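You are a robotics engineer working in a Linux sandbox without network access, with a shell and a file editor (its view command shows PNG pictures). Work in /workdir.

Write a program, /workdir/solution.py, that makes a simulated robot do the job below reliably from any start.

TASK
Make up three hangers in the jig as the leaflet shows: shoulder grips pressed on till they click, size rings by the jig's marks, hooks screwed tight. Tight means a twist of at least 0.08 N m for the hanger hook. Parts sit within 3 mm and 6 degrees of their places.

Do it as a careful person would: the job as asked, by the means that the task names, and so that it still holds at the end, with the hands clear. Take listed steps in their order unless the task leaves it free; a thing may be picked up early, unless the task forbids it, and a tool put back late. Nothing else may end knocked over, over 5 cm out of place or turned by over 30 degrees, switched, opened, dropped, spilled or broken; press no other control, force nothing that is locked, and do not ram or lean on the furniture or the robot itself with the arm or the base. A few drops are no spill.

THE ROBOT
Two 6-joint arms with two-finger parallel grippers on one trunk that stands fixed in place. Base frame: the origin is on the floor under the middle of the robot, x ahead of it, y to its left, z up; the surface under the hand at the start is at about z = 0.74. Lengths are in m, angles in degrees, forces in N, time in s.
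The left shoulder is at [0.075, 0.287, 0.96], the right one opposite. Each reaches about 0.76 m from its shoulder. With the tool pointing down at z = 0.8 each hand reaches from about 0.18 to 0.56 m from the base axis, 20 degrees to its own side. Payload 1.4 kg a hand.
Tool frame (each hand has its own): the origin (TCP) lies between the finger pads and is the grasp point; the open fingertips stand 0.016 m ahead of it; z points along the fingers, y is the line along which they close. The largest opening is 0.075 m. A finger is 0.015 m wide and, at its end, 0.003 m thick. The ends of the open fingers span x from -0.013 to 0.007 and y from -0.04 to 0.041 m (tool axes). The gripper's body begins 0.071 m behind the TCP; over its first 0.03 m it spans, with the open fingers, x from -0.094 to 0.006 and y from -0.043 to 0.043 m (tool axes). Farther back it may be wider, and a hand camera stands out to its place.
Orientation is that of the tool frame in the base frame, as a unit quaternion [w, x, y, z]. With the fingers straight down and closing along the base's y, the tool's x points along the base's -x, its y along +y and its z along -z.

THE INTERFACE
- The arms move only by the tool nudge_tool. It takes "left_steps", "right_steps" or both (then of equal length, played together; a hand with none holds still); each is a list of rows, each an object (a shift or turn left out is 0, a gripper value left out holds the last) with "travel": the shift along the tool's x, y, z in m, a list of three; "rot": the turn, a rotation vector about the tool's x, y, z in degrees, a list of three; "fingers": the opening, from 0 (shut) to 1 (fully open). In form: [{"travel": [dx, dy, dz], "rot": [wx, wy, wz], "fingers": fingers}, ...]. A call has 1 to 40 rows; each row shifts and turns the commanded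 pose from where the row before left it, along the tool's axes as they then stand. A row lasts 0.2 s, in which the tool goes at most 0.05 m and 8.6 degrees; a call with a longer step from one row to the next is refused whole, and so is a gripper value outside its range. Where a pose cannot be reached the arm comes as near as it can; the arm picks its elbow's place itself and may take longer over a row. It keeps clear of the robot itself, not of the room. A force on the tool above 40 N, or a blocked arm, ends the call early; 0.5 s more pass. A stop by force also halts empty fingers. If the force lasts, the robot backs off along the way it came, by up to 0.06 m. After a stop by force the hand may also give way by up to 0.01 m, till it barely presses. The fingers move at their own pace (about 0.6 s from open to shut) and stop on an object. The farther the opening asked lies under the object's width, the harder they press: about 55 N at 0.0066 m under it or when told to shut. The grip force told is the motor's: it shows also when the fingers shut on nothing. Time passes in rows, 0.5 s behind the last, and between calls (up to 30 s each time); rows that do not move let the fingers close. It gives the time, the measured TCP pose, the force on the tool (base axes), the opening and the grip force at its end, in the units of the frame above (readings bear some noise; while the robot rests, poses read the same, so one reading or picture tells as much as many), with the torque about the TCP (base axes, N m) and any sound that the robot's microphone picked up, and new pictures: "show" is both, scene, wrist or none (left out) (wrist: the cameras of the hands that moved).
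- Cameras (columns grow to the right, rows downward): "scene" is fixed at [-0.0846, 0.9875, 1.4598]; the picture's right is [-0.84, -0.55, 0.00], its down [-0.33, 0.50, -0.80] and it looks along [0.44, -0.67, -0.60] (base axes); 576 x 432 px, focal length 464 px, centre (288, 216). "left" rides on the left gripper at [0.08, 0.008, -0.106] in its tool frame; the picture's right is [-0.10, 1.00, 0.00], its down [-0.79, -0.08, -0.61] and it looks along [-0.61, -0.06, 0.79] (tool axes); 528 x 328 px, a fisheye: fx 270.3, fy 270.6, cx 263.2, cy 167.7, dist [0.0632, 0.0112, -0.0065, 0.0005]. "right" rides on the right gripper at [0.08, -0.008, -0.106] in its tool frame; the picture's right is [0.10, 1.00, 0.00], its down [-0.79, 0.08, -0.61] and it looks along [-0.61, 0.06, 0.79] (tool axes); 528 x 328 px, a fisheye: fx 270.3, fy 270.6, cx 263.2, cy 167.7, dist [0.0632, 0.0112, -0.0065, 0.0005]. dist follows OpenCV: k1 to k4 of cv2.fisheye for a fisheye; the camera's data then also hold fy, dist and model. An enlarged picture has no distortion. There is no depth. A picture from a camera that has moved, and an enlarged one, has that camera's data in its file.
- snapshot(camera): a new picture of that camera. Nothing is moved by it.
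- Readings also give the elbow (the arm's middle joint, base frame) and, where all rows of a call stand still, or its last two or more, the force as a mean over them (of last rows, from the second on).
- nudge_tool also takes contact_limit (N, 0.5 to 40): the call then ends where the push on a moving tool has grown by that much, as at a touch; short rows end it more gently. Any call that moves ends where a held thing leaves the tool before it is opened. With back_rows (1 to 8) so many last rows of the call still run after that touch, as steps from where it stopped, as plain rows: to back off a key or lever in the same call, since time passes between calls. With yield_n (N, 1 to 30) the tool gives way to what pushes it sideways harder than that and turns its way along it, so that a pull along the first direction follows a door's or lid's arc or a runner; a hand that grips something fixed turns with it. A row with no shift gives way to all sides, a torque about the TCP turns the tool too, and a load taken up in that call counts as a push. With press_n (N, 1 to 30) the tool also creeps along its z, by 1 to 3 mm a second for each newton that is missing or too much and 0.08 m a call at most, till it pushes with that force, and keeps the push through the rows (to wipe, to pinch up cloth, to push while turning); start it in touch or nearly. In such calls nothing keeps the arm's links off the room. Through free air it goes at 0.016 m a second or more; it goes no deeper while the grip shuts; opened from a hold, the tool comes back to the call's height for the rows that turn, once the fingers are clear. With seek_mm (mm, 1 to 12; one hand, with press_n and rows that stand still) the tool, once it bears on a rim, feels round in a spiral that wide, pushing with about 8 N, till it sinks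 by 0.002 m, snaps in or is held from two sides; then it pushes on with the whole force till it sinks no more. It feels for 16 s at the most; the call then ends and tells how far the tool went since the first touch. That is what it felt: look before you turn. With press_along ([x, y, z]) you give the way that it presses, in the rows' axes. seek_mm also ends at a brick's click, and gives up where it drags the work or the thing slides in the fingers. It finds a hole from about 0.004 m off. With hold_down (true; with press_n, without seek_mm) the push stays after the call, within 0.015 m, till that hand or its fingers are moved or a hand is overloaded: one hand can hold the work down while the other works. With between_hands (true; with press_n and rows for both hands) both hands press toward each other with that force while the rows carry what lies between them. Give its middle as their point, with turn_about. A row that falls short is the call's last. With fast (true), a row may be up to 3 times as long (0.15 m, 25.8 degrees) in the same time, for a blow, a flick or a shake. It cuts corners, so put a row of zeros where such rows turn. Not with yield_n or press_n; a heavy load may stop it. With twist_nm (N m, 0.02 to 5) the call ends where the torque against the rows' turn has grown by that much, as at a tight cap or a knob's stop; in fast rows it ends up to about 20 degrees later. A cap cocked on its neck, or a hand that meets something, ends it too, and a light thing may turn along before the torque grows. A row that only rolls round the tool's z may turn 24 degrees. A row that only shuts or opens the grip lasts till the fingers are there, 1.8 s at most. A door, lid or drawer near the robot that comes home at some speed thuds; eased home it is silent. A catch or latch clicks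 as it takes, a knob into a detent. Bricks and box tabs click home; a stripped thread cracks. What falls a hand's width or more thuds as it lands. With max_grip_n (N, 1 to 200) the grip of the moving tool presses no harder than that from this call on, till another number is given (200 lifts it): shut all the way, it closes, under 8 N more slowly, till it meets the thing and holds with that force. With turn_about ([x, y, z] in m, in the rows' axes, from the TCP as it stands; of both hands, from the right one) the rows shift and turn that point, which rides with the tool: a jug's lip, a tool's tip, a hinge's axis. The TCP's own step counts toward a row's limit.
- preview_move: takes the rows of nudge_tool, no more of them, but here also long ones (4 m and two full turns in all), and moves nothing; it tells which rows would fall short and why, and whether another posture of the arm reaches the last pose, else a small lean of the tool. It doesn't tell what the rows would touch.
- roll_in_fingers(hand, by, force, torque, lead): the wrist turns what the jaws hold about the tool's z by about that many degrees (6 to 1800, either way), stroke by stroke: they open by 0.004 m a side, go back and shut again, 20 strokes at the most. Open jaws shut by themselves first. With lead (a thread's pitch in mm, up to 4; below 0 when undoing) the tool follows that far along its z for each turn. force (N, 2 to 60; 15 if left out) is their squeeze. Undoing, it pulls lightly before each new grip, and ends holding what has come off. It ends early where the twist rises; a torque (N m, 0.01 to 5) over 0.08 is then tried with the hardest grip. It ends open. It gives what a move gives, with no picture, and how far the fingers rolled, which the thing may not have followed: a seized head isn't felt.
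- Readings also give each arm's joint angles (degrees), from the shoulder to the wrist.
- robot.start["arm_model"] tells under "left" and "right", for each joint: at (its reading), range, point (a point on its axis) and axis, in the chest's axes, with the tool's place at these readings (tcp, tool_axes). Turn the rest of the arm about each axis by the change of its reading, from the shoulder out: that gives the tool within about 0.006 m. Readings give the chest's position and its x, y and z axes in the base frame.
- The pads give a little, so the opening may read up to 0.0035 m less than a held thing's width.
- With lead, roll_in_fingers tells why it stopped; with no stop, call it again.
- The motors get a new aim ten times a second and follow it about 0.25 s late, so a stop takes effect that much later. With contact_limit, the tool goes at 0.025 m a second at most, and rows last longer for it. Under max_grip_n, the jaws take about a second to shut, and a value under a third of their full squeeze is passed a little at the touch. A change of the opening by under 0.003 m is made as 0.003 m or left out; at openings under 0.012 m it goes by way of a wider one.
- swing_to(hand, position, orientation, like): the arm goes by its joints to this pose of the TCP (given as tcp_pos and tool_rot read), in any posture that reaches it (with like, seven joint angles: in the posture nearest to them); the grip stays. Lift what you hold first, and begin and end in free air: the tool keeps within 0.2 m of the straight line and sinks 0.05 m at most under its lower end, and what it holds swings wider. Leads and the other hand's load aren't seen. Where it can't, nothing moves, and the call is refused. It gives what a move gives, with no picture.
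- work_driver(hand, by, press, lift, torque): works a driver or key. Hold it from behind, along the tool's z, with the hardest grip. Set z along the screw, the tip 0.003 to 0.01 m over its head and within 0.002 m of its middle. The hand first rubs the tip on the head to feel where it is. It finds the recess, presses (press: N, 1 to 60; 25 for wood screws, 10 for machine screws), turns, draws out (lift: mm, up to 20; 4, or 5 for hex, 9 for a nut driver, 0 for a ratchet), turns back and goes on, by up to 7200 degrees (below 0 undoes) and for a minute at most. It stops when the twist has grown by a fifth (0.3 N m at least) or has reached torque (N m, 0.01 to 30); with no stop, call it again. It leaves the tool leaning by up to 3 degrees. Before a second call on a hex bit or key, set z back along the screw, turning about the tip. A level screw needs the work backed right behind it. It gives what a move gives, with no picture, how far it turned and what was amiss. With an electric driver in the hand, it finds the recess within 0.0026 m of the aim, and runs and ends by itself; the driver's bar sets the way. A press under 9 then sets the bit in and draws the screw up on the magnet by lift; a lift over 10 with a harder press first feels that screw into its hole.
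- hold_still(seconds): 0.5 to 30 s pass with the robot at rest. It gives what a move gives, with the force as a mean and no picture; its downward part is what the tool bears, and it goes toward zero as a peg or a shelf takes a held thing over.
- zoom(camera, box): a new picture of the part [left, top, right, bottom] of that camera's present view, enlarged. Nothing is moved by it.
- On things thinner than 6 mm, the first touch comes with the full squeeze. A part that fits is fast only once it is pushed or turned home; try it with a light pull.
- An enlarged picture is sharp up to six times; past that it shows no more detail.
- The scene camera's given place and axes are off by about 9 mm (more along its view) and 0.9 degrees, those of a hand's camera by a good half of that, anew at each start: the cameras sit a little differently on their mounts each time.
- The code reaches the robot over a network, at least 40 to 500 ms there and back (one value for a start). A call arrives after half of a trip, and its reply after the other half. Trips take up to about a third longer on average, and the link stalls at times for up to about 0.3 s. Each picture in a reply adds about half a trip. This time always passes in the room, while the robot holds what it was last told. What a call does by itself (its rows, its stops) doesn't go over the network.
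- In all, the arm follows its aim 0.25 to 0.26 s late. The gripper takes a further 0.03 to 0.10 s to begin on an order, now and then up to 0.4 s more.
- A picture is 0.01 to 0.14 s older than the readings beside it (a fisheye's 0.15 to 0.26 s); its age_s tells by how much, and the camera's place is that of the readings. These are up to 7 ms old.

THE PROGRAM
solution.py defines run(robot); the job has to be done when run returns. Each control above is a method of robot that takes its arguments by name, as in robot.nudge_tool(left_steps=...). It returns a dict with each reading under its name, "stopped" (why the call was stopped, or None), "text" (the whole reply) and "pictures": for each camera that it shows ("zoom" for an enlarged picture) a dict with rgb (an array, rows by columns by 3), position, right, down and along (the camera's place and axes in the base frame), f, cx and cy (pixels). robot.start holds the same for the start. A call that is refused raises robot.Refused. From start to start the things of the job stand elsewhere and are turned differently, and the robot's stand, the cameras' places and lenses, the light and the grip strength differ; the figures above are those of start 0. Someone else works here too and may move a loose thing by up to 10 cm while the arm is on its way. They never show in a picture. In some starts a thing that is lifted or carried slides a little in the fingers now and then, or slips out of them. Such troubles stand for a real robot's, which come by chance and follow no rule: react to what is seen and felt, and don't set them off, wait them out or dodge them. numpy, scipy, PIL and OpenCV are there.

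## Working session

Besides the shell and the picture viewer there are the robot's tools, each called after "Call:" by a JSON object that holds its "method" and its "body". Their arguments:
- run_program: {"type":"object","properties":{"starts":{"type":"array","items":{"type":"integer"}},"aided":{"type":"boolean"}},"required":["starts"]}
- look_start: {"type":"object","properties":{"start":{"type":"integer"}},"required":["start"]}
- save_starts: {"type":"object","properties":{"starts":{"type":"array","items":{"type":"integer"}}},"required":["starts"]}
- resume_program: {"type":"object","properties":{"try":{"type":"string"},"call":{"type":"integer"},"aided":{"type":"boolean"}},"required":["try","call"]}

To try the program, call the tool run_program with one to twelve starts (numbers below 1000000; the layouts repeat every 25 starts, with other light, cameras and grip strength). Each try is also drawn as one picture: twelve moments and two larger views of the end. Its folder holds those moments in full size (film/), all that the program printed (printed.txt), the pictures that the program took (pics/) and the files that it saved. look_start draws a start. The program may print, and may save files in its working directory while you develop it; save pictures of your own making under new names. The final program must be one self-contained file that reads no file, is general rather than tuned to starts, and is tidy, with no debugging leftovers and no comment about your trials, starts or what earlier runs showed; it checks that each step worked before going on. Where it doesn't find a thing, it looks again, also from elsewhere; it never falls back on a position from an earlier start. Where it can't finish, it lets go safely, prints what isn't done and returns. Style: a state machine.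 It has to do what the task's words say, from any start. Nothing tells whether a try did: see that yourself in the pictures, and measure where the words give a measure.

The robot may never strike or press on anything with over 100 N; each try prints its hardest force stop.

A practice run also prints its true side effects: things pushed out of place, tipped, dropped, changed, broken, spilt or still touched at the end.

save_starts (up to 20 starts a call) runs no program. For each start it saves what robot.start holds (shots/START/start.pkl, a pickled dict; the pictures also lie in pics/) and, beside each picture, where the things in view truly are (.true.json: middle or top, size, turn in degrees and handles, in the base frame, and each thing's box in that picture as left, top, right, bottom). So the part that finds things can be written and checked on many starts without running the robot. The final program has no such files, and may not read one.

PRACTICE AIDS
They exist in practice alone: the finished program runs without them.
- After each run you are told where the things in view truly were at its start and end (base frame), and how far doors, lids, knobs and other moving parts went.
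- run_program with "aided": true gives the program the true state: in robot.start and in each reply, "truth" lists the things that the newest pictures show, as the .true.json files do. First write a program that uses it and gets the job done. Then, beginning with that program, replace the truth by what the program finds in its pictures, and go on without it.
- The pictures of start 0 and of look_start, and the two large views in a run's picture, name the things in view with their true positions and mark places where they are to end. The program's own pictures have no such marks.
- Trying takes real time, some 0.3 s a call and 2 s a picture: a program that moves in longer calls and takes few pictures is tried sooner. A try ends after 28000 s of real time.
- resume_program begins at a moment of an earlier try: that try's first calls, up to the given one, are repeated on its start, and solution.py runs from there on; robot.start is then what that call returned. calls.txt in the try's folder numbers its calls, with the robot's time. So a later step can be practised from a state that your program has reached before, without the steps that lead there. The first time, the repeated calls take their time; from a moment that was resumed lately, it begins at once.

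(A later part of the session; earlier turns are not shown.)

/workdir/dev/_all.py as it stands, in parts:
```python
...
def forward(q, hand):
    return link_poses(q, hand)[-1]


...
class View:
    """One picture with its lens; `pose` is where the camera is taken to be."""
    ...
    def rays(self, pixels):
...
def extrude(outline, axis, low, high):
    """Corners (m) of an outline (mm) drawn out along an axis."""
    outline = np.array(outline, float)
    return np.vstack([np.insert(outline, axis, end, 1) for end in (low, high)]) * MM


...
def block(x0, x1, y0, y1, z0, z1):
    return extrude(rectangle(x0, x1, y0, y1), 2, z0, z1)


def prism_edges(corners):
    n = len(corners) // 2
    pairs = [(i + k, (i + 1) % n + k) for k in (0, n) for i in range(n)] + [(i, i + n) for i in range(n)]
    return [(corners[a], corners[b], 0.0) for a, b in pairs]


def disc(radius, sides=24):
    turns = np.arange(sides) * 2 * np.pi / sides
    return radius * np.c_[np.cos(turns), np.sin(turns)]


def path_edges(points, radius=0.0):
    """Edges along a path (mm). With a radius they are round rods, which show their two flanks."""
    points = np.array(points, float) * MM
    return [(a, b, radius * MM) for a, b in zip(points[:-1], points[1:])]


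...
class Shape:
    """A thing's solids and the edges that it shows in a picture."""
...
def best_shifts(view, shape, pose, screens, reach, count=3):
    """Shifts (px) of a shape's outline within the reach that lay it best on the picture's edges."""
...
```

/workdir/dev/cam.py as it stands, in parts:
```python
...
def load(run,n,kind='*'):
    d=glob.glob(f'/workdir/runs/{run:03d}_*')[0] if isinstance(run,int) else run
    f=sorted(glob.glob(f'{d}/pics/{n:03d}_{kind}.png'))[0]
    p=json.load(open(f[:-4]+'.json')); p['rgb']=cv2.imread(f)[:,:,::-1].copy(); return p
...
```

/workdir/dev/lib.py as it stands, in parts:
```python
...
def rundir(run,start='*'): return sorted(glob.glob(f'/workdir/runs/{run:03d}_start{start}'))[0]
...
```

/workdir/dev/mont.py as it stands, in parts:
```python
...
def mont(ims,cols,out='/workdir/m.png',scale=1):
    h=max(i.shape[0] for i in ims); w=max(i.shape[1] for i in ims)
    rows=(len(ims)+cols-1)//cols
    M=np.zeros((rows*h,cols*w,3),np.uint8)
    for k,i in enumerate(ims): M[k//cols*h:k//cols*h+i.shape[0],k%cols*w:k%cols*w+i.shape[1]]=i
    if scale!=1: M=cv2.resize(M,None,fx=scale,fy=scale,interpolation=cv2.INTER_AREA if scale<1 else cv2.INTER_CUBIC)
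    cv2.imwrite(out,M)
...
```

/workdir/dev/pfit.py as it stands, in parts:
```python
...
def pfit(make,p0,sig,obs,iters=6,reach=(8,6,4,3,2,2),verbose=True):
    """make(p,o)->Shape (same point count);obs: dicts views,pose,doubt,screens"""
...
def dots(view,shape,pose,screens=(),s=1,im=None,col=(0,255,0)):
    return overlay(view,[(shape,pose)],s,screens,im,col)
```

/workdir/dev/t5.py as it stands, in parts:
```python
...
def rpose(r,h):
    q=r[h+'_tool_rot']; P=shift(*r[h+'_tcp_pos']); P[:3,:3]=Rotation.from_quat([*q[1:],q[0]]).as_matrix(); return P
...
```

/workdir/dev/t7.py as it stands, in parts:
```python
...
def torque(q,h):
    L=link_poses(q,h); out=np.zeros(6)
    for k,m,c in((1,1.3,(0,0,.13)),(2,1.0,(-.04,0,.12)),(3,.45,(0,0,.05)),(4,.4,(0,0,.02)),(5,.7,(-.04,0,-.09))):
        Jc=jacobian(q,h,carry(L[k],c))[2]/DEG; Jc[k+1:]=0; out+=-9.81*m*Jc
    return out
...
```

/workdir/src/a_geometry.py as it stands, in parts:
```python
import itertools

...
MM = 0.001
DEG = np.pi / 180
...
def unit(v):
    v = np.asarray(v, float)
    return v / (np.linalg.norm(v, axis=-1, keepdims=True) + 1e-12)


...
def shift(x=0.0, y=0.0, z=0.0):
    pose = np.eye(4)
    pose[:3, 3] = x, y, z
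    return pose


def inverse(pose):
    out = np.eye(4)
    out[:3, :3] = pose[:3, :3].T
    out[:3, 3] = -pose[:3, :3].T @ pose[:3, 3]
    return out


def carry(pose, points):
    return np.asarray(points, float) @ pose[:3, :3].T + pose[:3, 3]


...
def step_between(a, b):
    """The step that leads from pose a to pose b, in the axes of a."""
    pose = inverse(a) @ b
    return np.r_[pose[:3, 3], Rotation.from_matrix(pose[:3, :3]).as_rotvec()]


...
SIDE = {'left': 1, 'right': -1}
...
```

View /workdir/m.png

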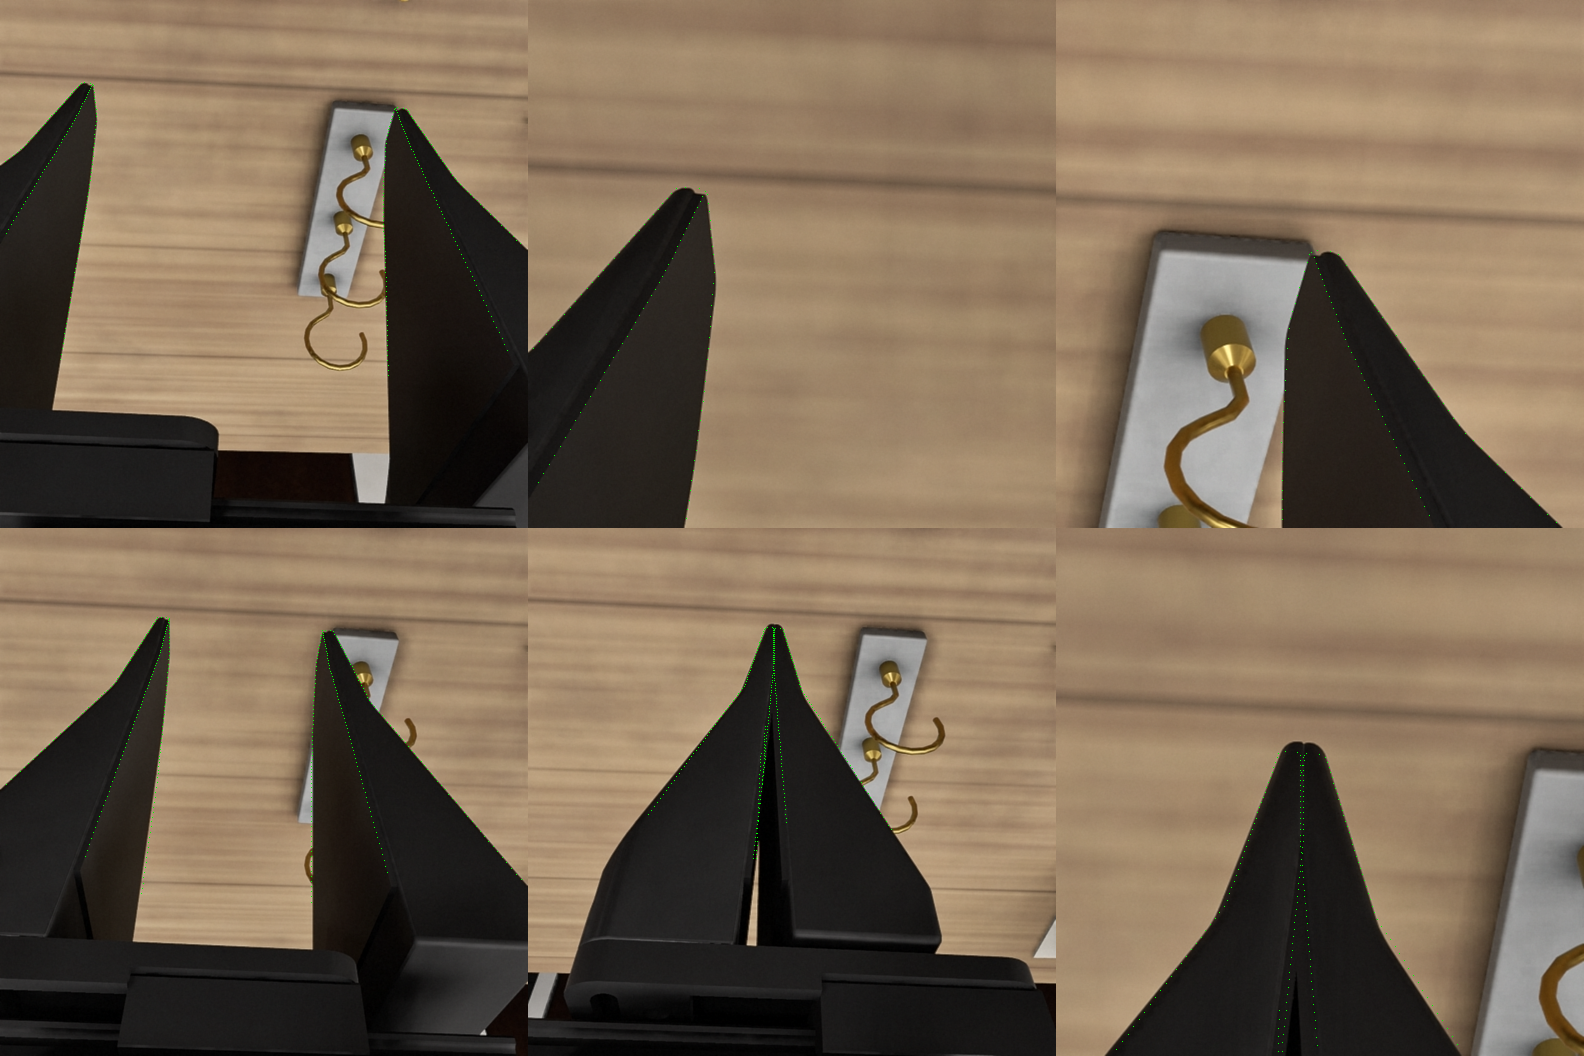

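```bash
cd /workdir/dev && rm -f ../m.png && cat > ../src/c_parts.py <<'EOF'


# ---------------------------------------------------------------- the things of the job (outlines in mm)

TABLE = 0.74
SLOTS = (-70 * MM, 0.0, 70 * MM)
REST_HEIGHT = 28.2 * MM
BAR_HEIGHT, STUD_HEIGHT, NOTCH_HEIGHT, NOTCH_MIDDLE = 72.6 * MM, 98.4 * MM, 19 * MM, 155.3 * MM
GRIP_HEIGHT, GRIP_LEG = 15.2 * MM, 10 * MM
RING_HEIGHT = 14 * MM
HOLDER_HEIGHT = 11.6 * MM
PEGS = (-70 * MM, 0.0, 70 * MM)


def make_jig():
    """Origin: middle of the plate's underside; x runs across the slots, y along them."""
    prisms = []
    for s in (-1, 1):
        prisms.append(block(-94.8, 94.8, s * 142.2, s * 195, 10, 28.3))
        stop = [(180.5, 28.3), (195, 28.3), (195, 38.1), (184.7, 38.1), (180.5, 33.1)]
        prisms.append(extrude([(s * y, z) for y, z in stop], 0, -94.8, 94.8))
        for a, b in ((-99.9, -76.5), (-63.5, -6.5), (6.5, 63.5), (76.5, 99.9)):
            post = [(a, 10), (b, 10), (b, 66.5), (b - 3.8, 74.5), (a + 3.8, 74.5), (a, 66.5)]
            prisms.append(extrude(post, 1, s * 75 - 6.85, s * 75 + 6.85))
    plate = block(-104.5, 104.5, -197.8, 197.8, 1, 10)
    edges = [edge for corners in prisms for edge in prism_edges(corners)] + prism_edges(plate)[4:8]
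    return Shape(prisms + [plate], edges)


def make_bar():
    """Origin: on the stud's axis, level with the feet; y runs along the bar, z along the stud."""
    half = [(0, 43.4), (22.1, 43.4), (130, 0), (180, 0), (180, 23.6), (175.3, 23.6), (173.5, 19), (137, 19),
            (135.9, 23.7), (132.1, 23.7), (23.5, 72.5), (0, 72.5)]
    solids = [block(-6, 6, -23.5, 23.5, 43.4, 72.5), extrude(disc(2.1, 8), 2, 72.5, 98.4)]
    edges = path_edges([(0, 0, 73.5), (0, 0, 97)], 2.3)
    for s in (-1, 1):
        for corners in ((1, 2, 9, 10), (2, 7, 8, 9), (2, 3, 6, 7), (3, 4, 5, 6)):
            solids.append(extrude([(s * half[k][0], half[k][1]) for k in corners], 0, -6, 6))
        for x in (-5.7, 5.7):
            edges += path_edges([(x, s * y, z) for y, z in half])
        edges += path_edges([(-5, s * 180, 23.4), (5, s * 180, 23.4)])
    return Shape(solids, edges)


def make_grip():
    """Origin: between the feet; y runs along the channel."""
    legs = [extrude([(s * 10.3, 0), (s * 10.3, 10), (s * 6.3, 10), (s * 6.3, 2), (s * 8, 0)], 1, -16, 16)
            for s in (-1, 1)]
    back = block(-10.1, 10.1, -15.8, 15.8, 10, 14.8)
    return Shape(legs + [back], [edge for corners in legs + [back] for edge in prism_edges(corners)], MM)


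def make_ring():
    edges = rim(9.75, 0.8) + rim(9.75, 13) + rim(2.83, 13.8) + path_edges([(0, 0, 0.8), (0, 0, 13)], 9.75)
    return Shape([extrude(disc(9.75), 2, 0.8, 13)], edges, MM)


def make_hook():
    """Origin: middle of the ferrule's mouth; the loop lies in the x-z plane and is open toward +x."""
    turns = np.linspace(225, -20, 15) * DEG
    wire = np.vstack([[(0, 0, 18), (0, 0, 30), (-4, 0, 36)],
                      np.c_[22 * np.cos(turns), 0 * turns, 59.7 + 22 * np.sin(turns)]])
    edges = rim(6.4, 0) + rim(6.4, 14) + path_edges([(0, 0, 0), (0, 0, 14)], 6.4) + path_edges(wire, 1.8)
    return Shape([extrude(disc(6.4), 2, 0, 14)], edges, 1.5 * MM)


def make_holder():
    """Origin: middle of the underside; the pegs stand along x."""
    plate = block(-95, 95, -21.7, 21.7, 0, 11.6)
    return Shape([plate], prism_edges(plate))


JIG, BAR, GRIP, RING, HOOK, HOLDER = make_jig(), make_bar(), make_grip(), make_ring(), make_hook(), make_holder()


# ---------------------------------------------------------------- the hand (tool frame)

def camera_mount(hand):
    s = SIDE[hand]
    along = unit([-0.609, -0.0597 * s, 0.791])
    down = unit(np.cross(along, [-0.0975 * s, 0.9952, 0]))
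    pose = shift(0.08, 0.008 * s, -0.106)
    pose[:3, :3] = np.c_[np.cross(down, along), down, along]
    return pose


def finger_points(points, side, gap):
    return (np.array(points, float) + [0, gap / MM / 2, 0]) * [1, side, 1]


def finger_outline(gap):
    """The edges of both fingers that their own camera sees against the room."""
    inner = [(4.6, 0, 15.3), (-4.5, 0, 15.3), (-14, -0.1, 7.8), (-21.5, -0.1, -1.7), (-42.3, 0.5, -29.7)]
    outer = [(4.6, 2.6, 15.3), (4.6, 7.05, -12.2), (4.6, 13.4, -28.3), (4.6, 22.9, -52.7)]
    core = [(4.4, 0.2, 15), (-4.4, 0.2, 15), (-20, 0.2, -1.7), (4.4, 0.2, -1.7), (4.4, 2.3, 15), (4.4, 6.7, -12)]
    edges = [edge for side in (-1, 1) for path in (inner, outer, [(4.6, 0.7, 16), (4.6, 2, 16)])
             for edge in path_edges(finger_points(path, side, gap))]
    return Shape([finger_points(core, side, gap) * MM for side in (-1, 1)], edges, MM)


@functools.lru_cache(maxsize=None)
def hand_shape(gap_mm):
    """Fingers, body and camera, for what they hide and what they may hit."""
    tip = [(4.6, 0, 16), (-4.6, 0, 16), (4.6, 2.6, 16), (-4.6, 2.6, 16), (-14, 0, 7.8), (-14, 3.5, 7.8),
           (4.6, 0, -12), (4.6, 7, -12), (-29, 0, -12), (-29, 5, -12)]
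    root = tip[6:] + [(4.6, 2, -71), (4.6, 24, -52), (4.6, 27, -71), (-42.3, 0.5, -29.7), (-90, 2, -52),
                      (-90, 2, -71), (-90, 24, -71), (-90, 20, -52)]
    solids = [finger_points(points, side, gap_mm * MM) * MM for side in (-1, 1) for points in (tip, root)]
    solids += [block(-94, 8, -62, 62, -100, -66), block(-80, -8, -36, 36, -190, -100),
               block(0, 100, -22, 22, -132, -92)]
    return Shape(solids, [(corners[a], corners[b], 0.0) for corners in solids
                          for a, b in {tuple(sorted(pair)) for face in ConvexHull(corners).simplices
                                       for pair in itertools.combinations(face, 2)}], 6 * MM)
EOF
sed -i 's/^import itertools/import functools\nimport itertools/' ../src/a_geometry.py
cat > t21.py <<'EOF'
from pfit import *
S=finger_outline(.075); ims=[]; R=[]
for i in range(12):
    s=pickle.load(open(f'../shots/{i}/start.pkl','rb'))
    for h in('left','right'):
        v=View(s['pictures'][h]); nom=inverse(rpose(s,h))@v.pose; v.pose=camera_mount(h); t=time.time()
        along=v.pose[:3,2]; dbt=[.008]*3+[.01]*3; best=None
        for d in(-14,-7,0,7,14):
            g=shift(*along*d*MM)
            for mid,off in best_shifts(v,S,g,(),45,2):
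                f=Fit(S,[v],np.eye(4),dbt,(),(6,4,2),shift(*(v.rays(mid+off)-v.rays(mid))*(.13+d*MM))@g)
                if best is None or f.support>best.support: best=f
        e=step_between(np.eye(4),best.pose)/U; R.append(e)
        print(i,h,round(best.support,2),e,np.sqrt(np.diag(best.covariance))/U,step_between(nom,v.pose)/U if i==0 else '',round(time.time()-t,2))
        if len(ims)<6 and (best.support<.7 or i>9): ims.append(dots(v,S,best.pose))
print(np.mean(R,0),np.std(R,0))
im=ims[-1]
for so in hand_shape(75).solids[:5]: wire(v,carry(best.pose,so.corners),im)
mont(ims,3)
EOF
python3 t21.py
```

```text
0 left 0.97 [-4.33  0.    3.73 -0.23 -1.9  -0.87] [0.1  0.14 0.21 0.16 0.15 0.28] [-0.01  0.36  0.24 -0.01  0.03 -0.06] 1.12
0 right 0.98 [ 6.16 -4.23 -9.33  0.25 -1.29  0.04] [0.08 0.14 0.17 0.16 0.13 0.26] [-0.62 -0.91 -0.22  0.    0.09 -0.  ] 1.11
1 left 0.98 [-0.15  0.11  1.93  0.2  -1.26 -0.47] [0.1  0.14 0.2  0.16 0.15 0.28]  1.01
1 right 0.98 [  3.13  -0.48 -10.31   0.05  -1.8    0.14] [0.09 0.13 0.17 0.15 0.13 0.26]  0.86
2 left 0.99 [ 1.18 -6.24  2.26  0.23 -0.91 -0.39] [0.11 0.13 0.2  0.16 0.15 0.27]  0.85
2 right 0.98 [ 5.14 -2.53  8.33  0.61 -0.59  0.25] [0.09 0.16 0.21 0.2  0.15 0.31]  0.84
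3 left 0.97 [ 6.06 -2.62  1.15  0.29 -0.99 -0.66] [0.1  0.15 0.19 0.18 0.14 0.29]  0.86
3 right 0.98 [-3.24 -0.06  9.06  0.24 -1.31  0.08] [0.11 0.14 0.22 0.17 0.16 0.29]  0.84
4 left 0.96 [ 5.25  1.1  -6.37 -0.11 -1.02  0.04] [0.09 0.14 0.18 0.16 0.14 0.27]  0.77
4 right 0.99 [-0.61 -1.57 -4.3  -0.24 -1.26  0.09] [0.09 0.13 0.18 0.15 0.14 0.26]  0.78
5 left 0.97 [ 6.18  1.43  1.74  0.07 -1.21 -0.12] [0.09 0.15 0.19 0.19 0.14 0.29]  0.89
5 right 0.97 [ 9.18  6.12 -1.95  0.14 -0.55  0.6 ] [0.1  0.15 0.19 0.18 0.13 0.29]  0.9
6 left 0.95 [ 7.83  2.51  0.61  0.52 -0.7  -0.15] [0.09 0.15 0.19 0.19 0.13 0.28]  0.81
6 right 0.98 [ 3.16 -6.42 -3.67  0.45 -1.85  0.48] [0.09 0.14 0.18 0.17 0.14 0.27]  0.79
7 left 0.96 [ 3.03 -1.97 -4.47 -0.24 -0.6  -0.62] [0.1  0.13 0.18 0.15 0.14 0.27]  0.81
7 right 0.98 [-1.6   2.3  -4.52  0.07 -1.8   0.59] [0.1  0.13 0.19 0.15 0.15 0.26]  0.83
8 left 0.95 [ 8.09  0.83  0.2  -0.08 -1.06 -0.24] [0.09 0.15 0.19 0.19 0.13 0.29]  0.79
8 right 0.98 [-1.21  4.39  3.21 -0.05 -1.73  0.13] [0.11 0.14 0.21 0.17 0.15 0.28]  0.78
9 left 0.98 [ 0.13 -2.51  3.52 -0.04 -1.35 -0.64] [0.1  0.14 0.21 0.17 0.15 0.28]  0.81
9 right 0.98 [ 3.41  0.74  3.25 -0.52 -0.61  0.31] [0.1  0.14 0.2  0.17 0.14 0.28]  0.72
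10 left 0.94 [ 5.71 -8.4  -5.71  0.34 -0.91 -0.58] [0.1  0.13 0.18 0.16 0.14 0.27]  0.86
10 right 0.98 [ 2.49 -7.89  0.36 -0.38 -0.53  0.98] [0.09 0.14 0.19 0.16 0.14 0.27]  0.97
11 left 0.95 [-1.45  0.52  5.56 -0.14 -0.9  -0.11] [0.1  0.14 0.21 0.16 0.15 0.28]  0.88
11 right 0.98 [ 1.31 -3.38 -3.09  0.45 -1.42  0.02] [0.09 0.14 0.19 0.16 0.14 0.27]  0.92
[ 2.7  -1.18 -0.37  0.08 -1.15 -0.05] [3.66 3.58 4.97 0.29 0.43 0.45]
```

View /workdir/m.png

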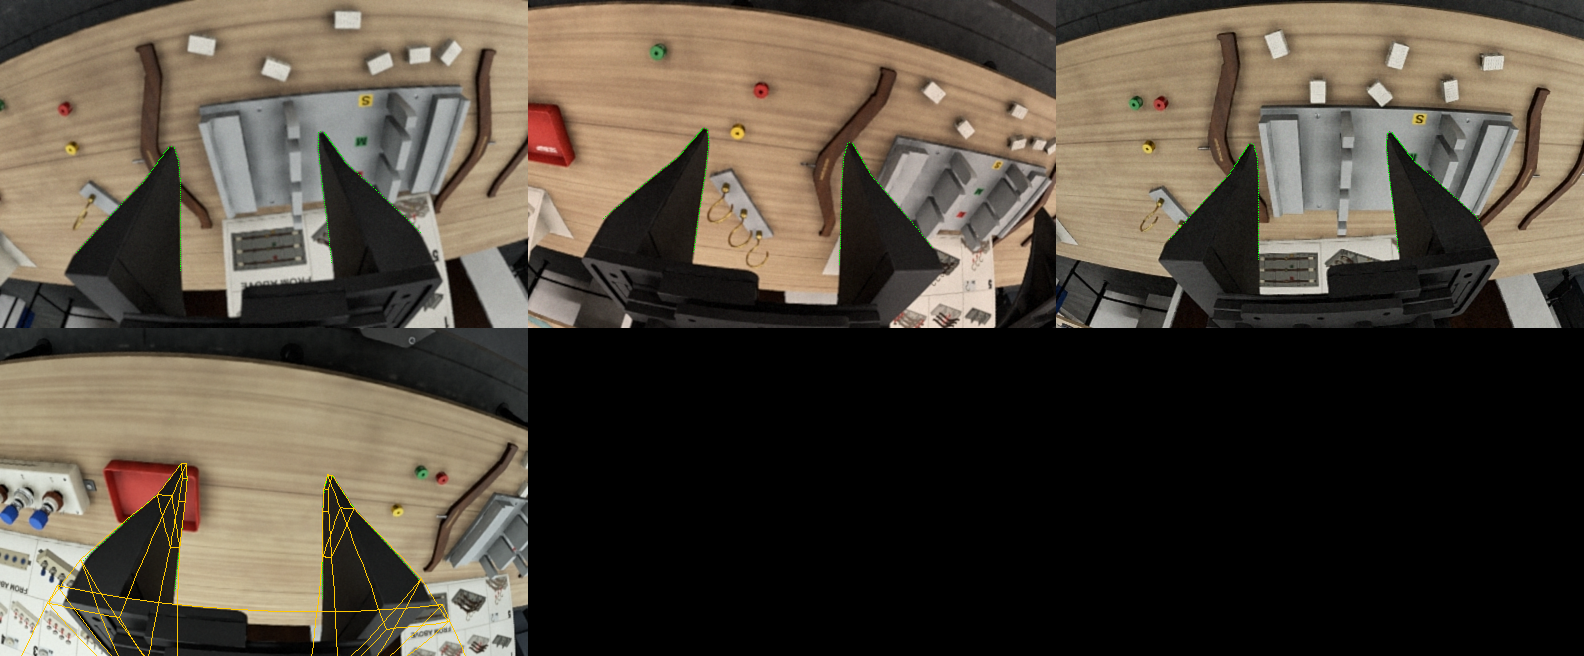

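```bash
cd /workdir/dev && python3 - <<'EOF'
s=open('../src/c_parts.py').read()
a=s.index("    inner = [(4.6, 0, 15.3)"); b=s.index("    return Shape([finger_points(core")
s=s[:a]+'''    inner = [(6.7, 0, 15.4), (-2.4, 0, 15.2), (-11.8, -0.1, 7.5), (-19.1, -0.1, -2.2), (-39.3, 0.5, -30.6)]
    outer = [(6.7, 2.6, 15.4), (7.3, 7.05, -12.1), (7.6, 13.4, -28.2), (8.1, 22.9, -52.6)]
    core = [(6.5, 0.2, 15), (-2.2, 0.2, 15), (-17.5, 0.2, -2), (6.7, 0.2, -2), (6.5, 2.3, 15), (7, 6.7, -12)]
    edges = [edge for side in (-1, 1) for path in (inner, outer, [(6.7, 0.7, 16.1), (6.7, 2, 16.1)])
             for edge in path_edges(finger_points(path, side, gap))]
'''+s[b:]
a=s.index("    tip = [(4.6, 0, 16)"); b=s.index("    solids = [finger_points(points")
s=s[:a]+'''    tip = [(6.7, 0, 16), (-2.4, 0, 16), (6.7, 2.6, 16), (-2.4, 2.6, 16), (-11.8, 0, 7.5), (-11.8, 3.5, 7.5),
           (7.3, 0, -12), (7.3, 7, -12), (-26.5, 0, -12), (-26.5, 5, -12)]
    root = tip[6:] + [(8.3, 2, -71), (8.1, 24, -52), (8.3, 27, -71), (-39.3, 0.5, -30.6), (-88, 2, -53),
                      (-88, 2, -71), (-88, 24, -71), (-88, 20, -53)]
'''+s[b:]
s=s.replace("block(-94, 8, -62, 62, -100, -66)","block(-94, 9, -62, 62, -100, -64)")
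open('../src/c_parts.py','w').write(s)
EOF
python3 t21.py | tail -1; cat > t22.py <<'EOF'
from t7 import *
for st in(0,1):
  out=pickle.load(open(f'cal{st}.pkl','rb'))
  for h in('left','right'):
    O=[o for o in out if o['hand']==h]; print(st,h,len(O))
    lag=np.array([o['cmd']-o['qr'] for o in O]); d=np.array([o['cmd']-o['qa'] for o in O]); tau=np.array([torque(o['qr'],h) for o in O])
    for j in range(6):
        m=abs(d[:,j])>3; sg=np.sign(d[m,j]); A=np.c_[sg,sg*0+1,tau[m,j]-tau[:,j].mean(),sg*(abs(tau[m,j])-abs(tau[:,j]).mean())]
        c=np.linalg.solve(A.T@A+np.diag([0,0,.05,.05]),A.T@lag[m,j]); print('  J',j+1,m.sum(),c,'res',np.std(lag[m,j]-A@c).round(2),'tau',tau[:,j].mean().round(2),tau[:,j].std().round(2))
    print('  pos res',np.std([(forward(o['qr'],h)[:3,3]-o['tool'][:3,3])/MM for o in O],0),np.mean([(forward(o['qr'],h)[:3,3]-o['tool'][:3,3])/MM for o in O],0))
EOF
python3 t22.py; cat ../runs/004_start0/printed.txt | cut -c1-200 | head -70
```

```text
[ 0.24 -1.18 -0.41  0.08 -0.07 -0.05] [3.66 3.58 4.96 0.29 0.43 0.45]
0 left 45
  J 1 41 [ 0.23 -0.13  0.    0.  ] res 0.19 tau 0.0 0.0
  J 2 39 [ 1.07 -0.14 -0.07  0.07] res 0.23 tau 7.14 1.59
  J 3 42 [ 0.82 -0.09 -0.33  0.02] res 0.34 tau 5.16 0.23
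  J 4 37 [ 0.53 -0.06 -0.32 -0.36] res 0.27 tau 0.16 0.26
  J 5 38 [ 0.69 -0.02 -0.24  0.44] res 0.11 tau 0.01 0.14
  J 6 38 [ 0.52 -0.09 -0.02 -0.06] res 0.21 tau -0.0 0.01
  pos res [0.22 0.2  0.24] [-0.    0.03  0.03]
0 right 25
  J 1 22 [ 0.22 -0.19  0.    0.  ] res 0.18 tau 0.0 0.0
  J 2 23 [ 1.37 -0.17 -0.05  0.07] res 0.45 tau 10.45 1.35
  J 3 23 [ 0.76 -0.22 -0.49  0.71] res 0.79 tau 5.42 0.22
  J 4 21 [0.6  0.   0.06 0.2 ] res 0.44 tau 0.44 0.22
  J 5 20 [ 0.59 -0.14 -0.47  0.2 ] res 0.12 tau 0.07 0.13
  J 6 23 [ 0.66 -0.09 -0.1   0.04] res 0.17 tau -0.0 0.01
  pos res [0.23 0.22 0.25] [-0.06 -0.02  0.08]
1 left 45
  J 1 42 [ 0.11 -0.03  0.    0.  ] res 0.17 tau 0.0 0.0
  J 2 41 [ 1.37 -0.12  0.    0.1 ] res 0.3 tau 9.69 1.8
  J 3 39 [ 0.74 -0.26 -0.16 -0.05] res 0.48 tau 5.41 0.14
  J 4 35 [0.72 0.24 0.02 0.67] res 0.49 tau 0.41 0.17
  J 5 42 [ 0.64  0.   -0.41  0.49] res 0.12 tau -0.0 0.15
  J 6 45 [ 0.67 -0.02 -0.08 -0.03] res 0.14 tau -0.0 0.01
  pos res [0.18 0.26 0.27] [-0.   -0.07  0.11]
1 right 25
  J 1 23 [ 0.15 -0.04  0.    0.  ] res 0.21 tau 0.0 0.0
  J 2 22 [ 1.38 -0.16 -0.03  0.08] res 0.37 tau 10.75 1.54
  J 3 24 [ 0.79 -0.22 -1.16  1.24] res 0.62 tau 5.49 0.2
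  J 4 20 [ 0.61 -0.04 -0.09  0.03] res 0.49 tau 0.53 0.18
  J 5 23 [ 0.66 -0.04 -0.34  0.55] res 0.13 tau 0.02 0.15
  J 6 22 [ 0.59 -0.04 -0.16 -0.01] res 0.13 tau -0.0 0.01
  pos res [0.25 0.25 0.31] [-0.02  0.02  0.19]
left t 1.2 pos [0.4167, 0.2522, 0.9255] err [-3.3  2.2  5.5] [-0.3  0.7  3. ] F [-0.1, 0.8, 2.0] [-0.03, 0.04, 0.04] gap 0.075 0.0 q [7.1, 21.0, 0.0, 91.2, 58.6, 91.3, 10.0]  
[ 7.61 21.39 91.87 56.83 91.32  7.49]
0.5 [-0.31 -0.39 -0.67  0.97  0.08  0.61] [-0.28 -0.45 -0.65  1.    0.04  0.63] [419.5 251.5 925.5] [-0.3, 0.5, 1.0]
0.5 [-0.31 -0.39 -0.67  0.97  0.08  0.61] [-0.27 -0.44 -0.63  0.98  0.05  0.65] [419.5 251.4 925.4] [-0.8, 0.7, 1.0]
1 [-0.31 -0.39 -0.67  0.97  0.08  0.61] [-0.26 -0.46 -0.59  0.95  0.05  0.65] [419.4 251.4 925.3] [-0.6, 0.9, 1.4]
2 [-0.31 -0.39 -0.67  0.97  0.08  0.61] [-0.23 -0.47 -0.53  0.9   0.05  0.68] [419.3 251.2 925.1] [-0.5, -0.1, 1.1]
4 [-0.21 -0.39 -0.67  0.97  0.08  0.61] [-0.25 -0.32 -0.71  1.05  0.02  0.55] [419.5 251.3 925. ] [0.2, 0.9, 1.5]
8 [-0.21 -0.29 -0.57  0.97 -0.02  0.51] [-0.2  -0.33 -0.57  0.93  0.03  0.6 ] [419.3 251.  924.5] [-0.4, 0.5, 1.1]
[ 0.   -0.21 -0.29 -0.57  0.97 -0.02  0.51] [-0.8, 1.0, 1.5] 22.8
[ 0.25 -0.11 -0.29 -0.57  0.87  0.08  0.61] [0.3, 0.4, 1.3] 23.8
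[ 0.5  -0.01 -0.29  0.33  0.57  0.08  0.61] [-0.2, -0.2, 1.4] 24.8
[0.75 0.19 0.01 0.33 0.57 0.08 0.61] [-1.3, 1.2, 0.9] 25.7
[1.   0.69 0.11 0.43 0.67 0.28 0.61] [-0.9, 0.5, 0.7] 26.7
[1.25 0.69 0.21 0.43 0.77 0.38 0.61] [0.6, 0.3, 1.7] 27.7
[1.5  1.09 0.21 1.23 0.77 0.68 0.81] [0.2, 0.0, 1.8] 28.7
[1.75 1.29 0.71 1.33 1.07 1.08 1.11] [-0.4, 1.0, 0.8] 29.6
[2.   1.59 0.91 1.33 1.37 1.38 1.51] [0.3, -0.2, 1.7] 30.6
[2.25 1.89 1.01 1.93 1.57 1.58 1.61] [-0.3, 0.9, 1.3] 31.6
[2.5  2.09 1.01 2.13 1.97 1.88 2.01] [-0.1, 0.6, 0.2] 32.6
[2.25 1.99 1.31 2.13 2.27 1.88 2.01] [-2.0, 0.3, 0.7] 33.8
[2.   1.89 1.31 2.13 2.17 1.88 2.01] [-2.4, 0.2, 0.5] 34.7
[1.75 1.79 1.31 2.13 2.17 1.78 2.01] [-4.1, 0.7, -1.3] 35.7
[1.5  1.69 1.31 2.13 2.07 1.78 2.01] [-2.6, 0.7, -0.1] 36.7
[1.25 1.49 1.31 1.93 1.67 1.68 1.61] [-1.2, -0.4, -1.4] 37.6
[1.   1.49 1.21 1.63 1.57 1.68 1.51] [-1.7, -1.0, -1.2] 38.6
[0.75 0.99 1.21 1.43 1.17 1.38 1.31] [-1.6, 0.1, -0.9] 39.6
[0.5  0.89 1.21 1.43 1.07 1.08 0.91] [-1.6, 0.6, -1.7] 40.5
[0.25 0.39 1.21 0.93 0.87 0.78 0.81] [-1.5, -0.6, -2.7] 41.5
[0.   0.19 1.11 0.53 0.57 0.48 0.41] [0.5, 0.4, -0.3] 42.5
[-0.25  0.19  1.11 -0.17  0.37  0.38  0.31] [0.9, -1.1, -1.2] 43.6
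[-0.5  -0.21  1.11 -0.17  0.27 -0.02 -0.09] [1.2, -0.2, -1.6] 44.5
[-0.75 -0.51  0.81 -0.27  0.07 -0.32 -0.19] [1.4, -0.8, -2.6] 45.5
[-1.   -0.71  0.21 -0.27 -0.33 -0.42 -0.59] [2.0, -0.7, -0.1] 46.5
[-1.25 -0.81 -0.09 -0.27 -1.03 -0.62 -0.89] [1.2, 0.0, -1.4] 47.5
[-1.5  -1.21 -0.09 -0.27 -1.03 -0.92 -1.19] [-0.2, -0.2, -2.4] 48.5
[-1.75 -1.71 -0.59 -0.47 -1.43 -1.22 -1.29] [1.1, -1.1, -1.3] 49.5
[-2.   -1.71 -0.69 -0.87 -1.43 -1.32 -1.49] [-0.2, -0.3, -1.9] 50.4
[-2.25 -1.91 -1.09 -0.97 -1.73 -1.72 -1.79] [-1.1, -1.3, -1.8] 51.4
[-2.5  -2.11 -1.19 -1.47 -1.83 -1.82 -2.19] [0.2, -1.0, -1.9] 52.4
[-2.25 -2.11 -1.19 -1.47 -1.83 -1.92 -2.29] [0.3, -0.4, -1.5] 53.3
[-2.   -2.01 -1.09 -1.47 -1.83 -1.92 -2.19] [0.1, -0.4, 0.4] 54.3
[-1.75 -1.91 -1.09 -1.47 -1.83 -1.82 -2.19] [0.2, 0.6, -1.0] 55.3
[-1.5  -1.81 -1.09 -1.47 -1.83 -1.82 -1.99] [1.5, -0.6, -1.1] 56.3
[-1.25 -1.61 -1.09 -1.37 -1.83 -1.82 -1.89] [2.2, 0.6, 1.2] 57.5
[-1.   -1.51 -1.09 -1.17 -1.83 -1.72 -1.69] [2.7, 0.1, 0.6] 58.5
[-0.75 -1.21 -1.09 -0.97 -1.63 -1.52 -1.19] [1.4, -0.1, 0.7] 59.4
[-0.5  -0.81 -1.09 -0.97 -1.23 -1.12 -1.19] [0.0, 0.7, 1.1] 60.5
[-0.25 -0.71 -1.09 -0.87 -1.03 -0.92 -0.69] [0.6, 0.2, 1.8] 61.5
[ 0.   -0.21 -0.99 -0.77 -0.63 -0.52 -0.69] [0.0, 0.3, 1.5] 62.4
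[ 1.85 -0.39 -1.98 -5.17  4.28  5.64] [-0.25  0.29  0.98  1.17 -1.08 -0.94] [-0.25  0.29  0.78  0.87 -0.58 -0.44]
[-0.11  2.46  2.03  9.85  1.11 -9.98] [ 0.01 -0.86 -1.03 -0.55 -0.51  0.78] [ 0.01 -0.66 -0.93 -0.25 -0.51  0.68]
[ 2.99 -3.31  2.15 -8.56  1.08  5.69] [-0.09  1.41 -1.35  1.76 -0.68 -0.89] [-0.09  1.31 -1.35  1.06 -0.48 -0.29]
[-6.6   0.92 -2.86 -2.38 -1.64  2.16] [ 0.2  -0.92  0.76  0.78  0.64 -0.56] [ 0.2  -0.92  0.76  0.78  0.64 -0.46]
[ 3.59  0.69  5.05  9.5  -0.46  0.6 ] [-0.19 -0.59 -0.35 -0.9   0.26 -0.3 ] [-0.19 -0.59 -0.25 -0.5   0.26 -0.3 ]
[ 1.07  0.62 -4.82 -2.21 -2.18 -3.79] [-0.47 -0.72  0.72  0.71  0.48  0.59] [-0.47 -0.72  0.62  0.71  0.38  0.39]
[-1.96  3.72  4.07 -5.08  0.08 -0.45] [ 0.26 -0.72 -0.47  1.38  0.02  0.25] [ 0.16 -0.72 -0.47  0.68  0.02  0.25]
[ 1.04 -2.59 -2.78  5.01 -4.16  3.37] [-0.14  1.29  0.98 -0.81  0.86 -0.57] [-0.14  1.29  0.98 -0.71  0.66 -0.37]
[-5.99  1.68  1.39 -7.    6.93 -6.21] [ 0.09 -1.58  0.41  0.8  -1.13  1.21] [ 0.09 -1.48  0.41  0.1  -0.73  0.51]
[ 2.94 -2.51 -2.43  5.89 -6.62 -1.28] [-0.64  1.21  1.13 -0.79  0.72  0.38] [-0.54  1.11  1.03 -0.69  0.52  0.28]
[ 1.46 -0.92 -3.29 -1.81  0.1   7.06] [-0.46  0.82  1.09  0.51 -0.2  -1.46] [-0.46  0.82  0.59  0.31 -0.2  -0.66]
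[-2.    3.64  0.56 -6.2   4.17  4.52] [ 0.2  -1.14 -0.46  0.5  -0.87 -0.82] [ 0.2  -1.14 -0.36  0.2  -0.77 -0.82]
[2.69 1.21 1.27 3.33 0.76 1.63] [-0.19 -1.01 -0.17 -1.43 -0.56 -0.73] [-0.19 -1.01 -0.17 -0.83 -0.56 -0.53]
[ 6.29 -1.95  1.72  2.3  -0.53 -1.78] [-0.19  1.55 -0.72 -0.2   0.33  0.68] [-0.19  1.35 -0.72 -0.2   0.23  0.58]
[-6.22  0.09  0.44  5.41 -5.3  -1.36] [-0.28 -0.29 -0.14 -0.61  1.1   0.36] [-0.28 -0.29 -0.14  0.09  0.4   0.26]
[ 6.43  1.69 -4.04 -0.21  9.29  2.38] [-0.53 -1.29  1.24  0.51 -0.99 -0.48] [-0.33 -1.29  1.24  0.41 -0.69 -0.48]
```

```bash
cd /workdir && grep -h -i "short\|blocked\|stopped" runs/*/printed.txt | cut -c1-700 | head -8; tail -5 runs/006_start0/printed.txt | cut -c1-900; python3 -c "
import pickle
D=pickle.load(open('runs/006_start0/close.pkl','rb')); print(D[0]['r']); print({k:v for k,v in D[0]['pics'][1].items() if k!='rgb'}); print([(p['rgb'].shape,p['f'],p['cx'],p['cy']) for p in D[9]['pics']])"; head -5 runs/006_start0/calls.txt | cut -c1-300; ls runs/006_start0
```

```text
dict_keys(['stopped', 'text', 'clock', 'left_tcp_pos', 'left_tool_rot', 'left_force', 'left_ft_torque', 'left_finger_gap', 'left_grasp_force', 'left_joint angles', 'left_elbow', 'right_tcp_pos', 'right_tool_rot', 'right_force', 'right_ft_torque', 'right_finger_gap', 'right_grasp_force', 'right_joint angles', 'right_elbow', "left joints allow a turn about the tool's z of", 'chest position', 'chest axes', 'truth', 'pictures'])
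taken dict_keys(['stopped', 'text', 'taken', 'truth', 'pictures'])
left t 176.9 pos [0.4571, 0.2199, 0.7665] err [ 7.1 -0.1 98.5] [ 0.3  0.6 -0.2] F [-0.6, 0.8, 4.7] [0.04, 0.03, -0.03] gap 0.0 42.5 q [10.4, 51.8, 0.0, 79.6, 49.3, 90.2, 10.2] stopped in row 6 (left hand): the arm was blocked (hand on something outside); the commanded pose is now the measured one 
left hand would fall short: row 2 (row 2: joint 4 at its end (1 is at the shoulder); short by 0.435 m and 0.0 degrees; no clear posture reaches the last pose from here)
right_tcp_pos: [0.3285, -0.1525, 0.9957]
right_tool_rot: [0.231, -0.659, 0.673, 0.243]
right_force
left hand would fall short: row 2 (row 2: joint 4 at its end (1 is at the shoulder); short by 0.435 m and 0.0 degrees; no clear posture reaches the last pose from here)
left t 179.0 pos [0.4595, 0.2193, 0.8952] err [ 9.5 -0.7 77.2] [ 0.5  1.9 -0.3] F [-1.0, 0.4, -0.8] [0.03, -0.05, -0.05] gap 0.0 42.5 q [10.4, 45.3, 0.0, 61.2, 75.6, 90.2, 10.1]  
{'stopped': None, 'clock': 7.3, 'left_tcp_pos': [0.3051, 0.2192, 0.9385], 'left_tool_rot': [0.007, 0.006, 1.0, -0.009], 'left_force': [-0.6, 0.1, 1.6], 'left_mean force': [0.1, 0.16, 1.36], 'left_ft_torque': [-0.06, 0.07, -0.06], 'left_finger_gap': 0.075, 'left_grasp_force': 0.0, 'left_joint angles': [15.3, 6.0, 0.0, 107.6, 65.4, 89.3, 14.6], 'left_elbow': [0.1059, 0.2869, 1.2229], 'right_tcp_pos': [0.3025, -0.4017, 0.9988], 'right_tool_rot': [0.04, 0.005, 0.999, -0.002], 'right_force': [2.7, -1.0, 1.5], 'right_mean force': [2.76, -0.89, 1.53], 'right_ft_torque': [0.0, 0.01, -0.03], 'right_finger_gap': 0.075, 'right_grasp_force': 0.1, 'right_joint angles': [-20.4, 3.0, 0.0, 96.6, 76.0, 88.7, -19.7], 'right_elbow': [0.0917, -0.3119, 1.224], 'chest position': [0.0001, 0.0, 0.96], 'chest axes': [[1.0, 0.0, 0.0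], [0.0, 1.0, 0.0], [0.0, 0.0, 1.0]], 'pictures': {}}
{'position': array([0.2238, 0.2299, 1.0434]), 'right': array([ 0.1098,  0.9939, -0.0163]), 'down': array([ 0.7773, -0.0757,  0.6245]), 'along': array([ 0.6194, -0.0813, -0.7809]), 'f': 396.2, 'cx': 262.0, 'cy': 263.1, 'age_s': 0.211}
[((328, 528, 3), 270.3, 263.2, 167.7), ((528, 528, 3), 531.1, 259.2, 150.9), ((528, 528, 3), 1325.1, 592.8, 357.4), ((528, 528, 3), 1390.1, 280.8, 358.2), ((528, 528, 3), 1316.1, -82.2, 357.1)]
1 1.6 s swing_to
2 3.1 s swing_to
3 5.1 s nudge_tool
4 7.3 s hold_still
5 7.6 s snapshot
calls.txt
close.pkl
film
film.png
pics
printed.txt
solution.py
```

```bash
cd /workdir/dev && rm -f ../m.png && python3 -c "
from pfit import *
D=pickle.load(open(rundir(6)+'/close.pkl','rb')); ims=[]
for i in (12,13,14,15):
    v=View(D[i]['pics'][1]); r=D[i]['r']; T=rpose(r,'left'); gap=r['left_finger_gap']
    im=(255*(v.rgb[:,:,::-1]/255.)**.55).astype(np.uint8).copy()
    ims.append(im)
mont(ims,4)"
```

```text
(no output)
```

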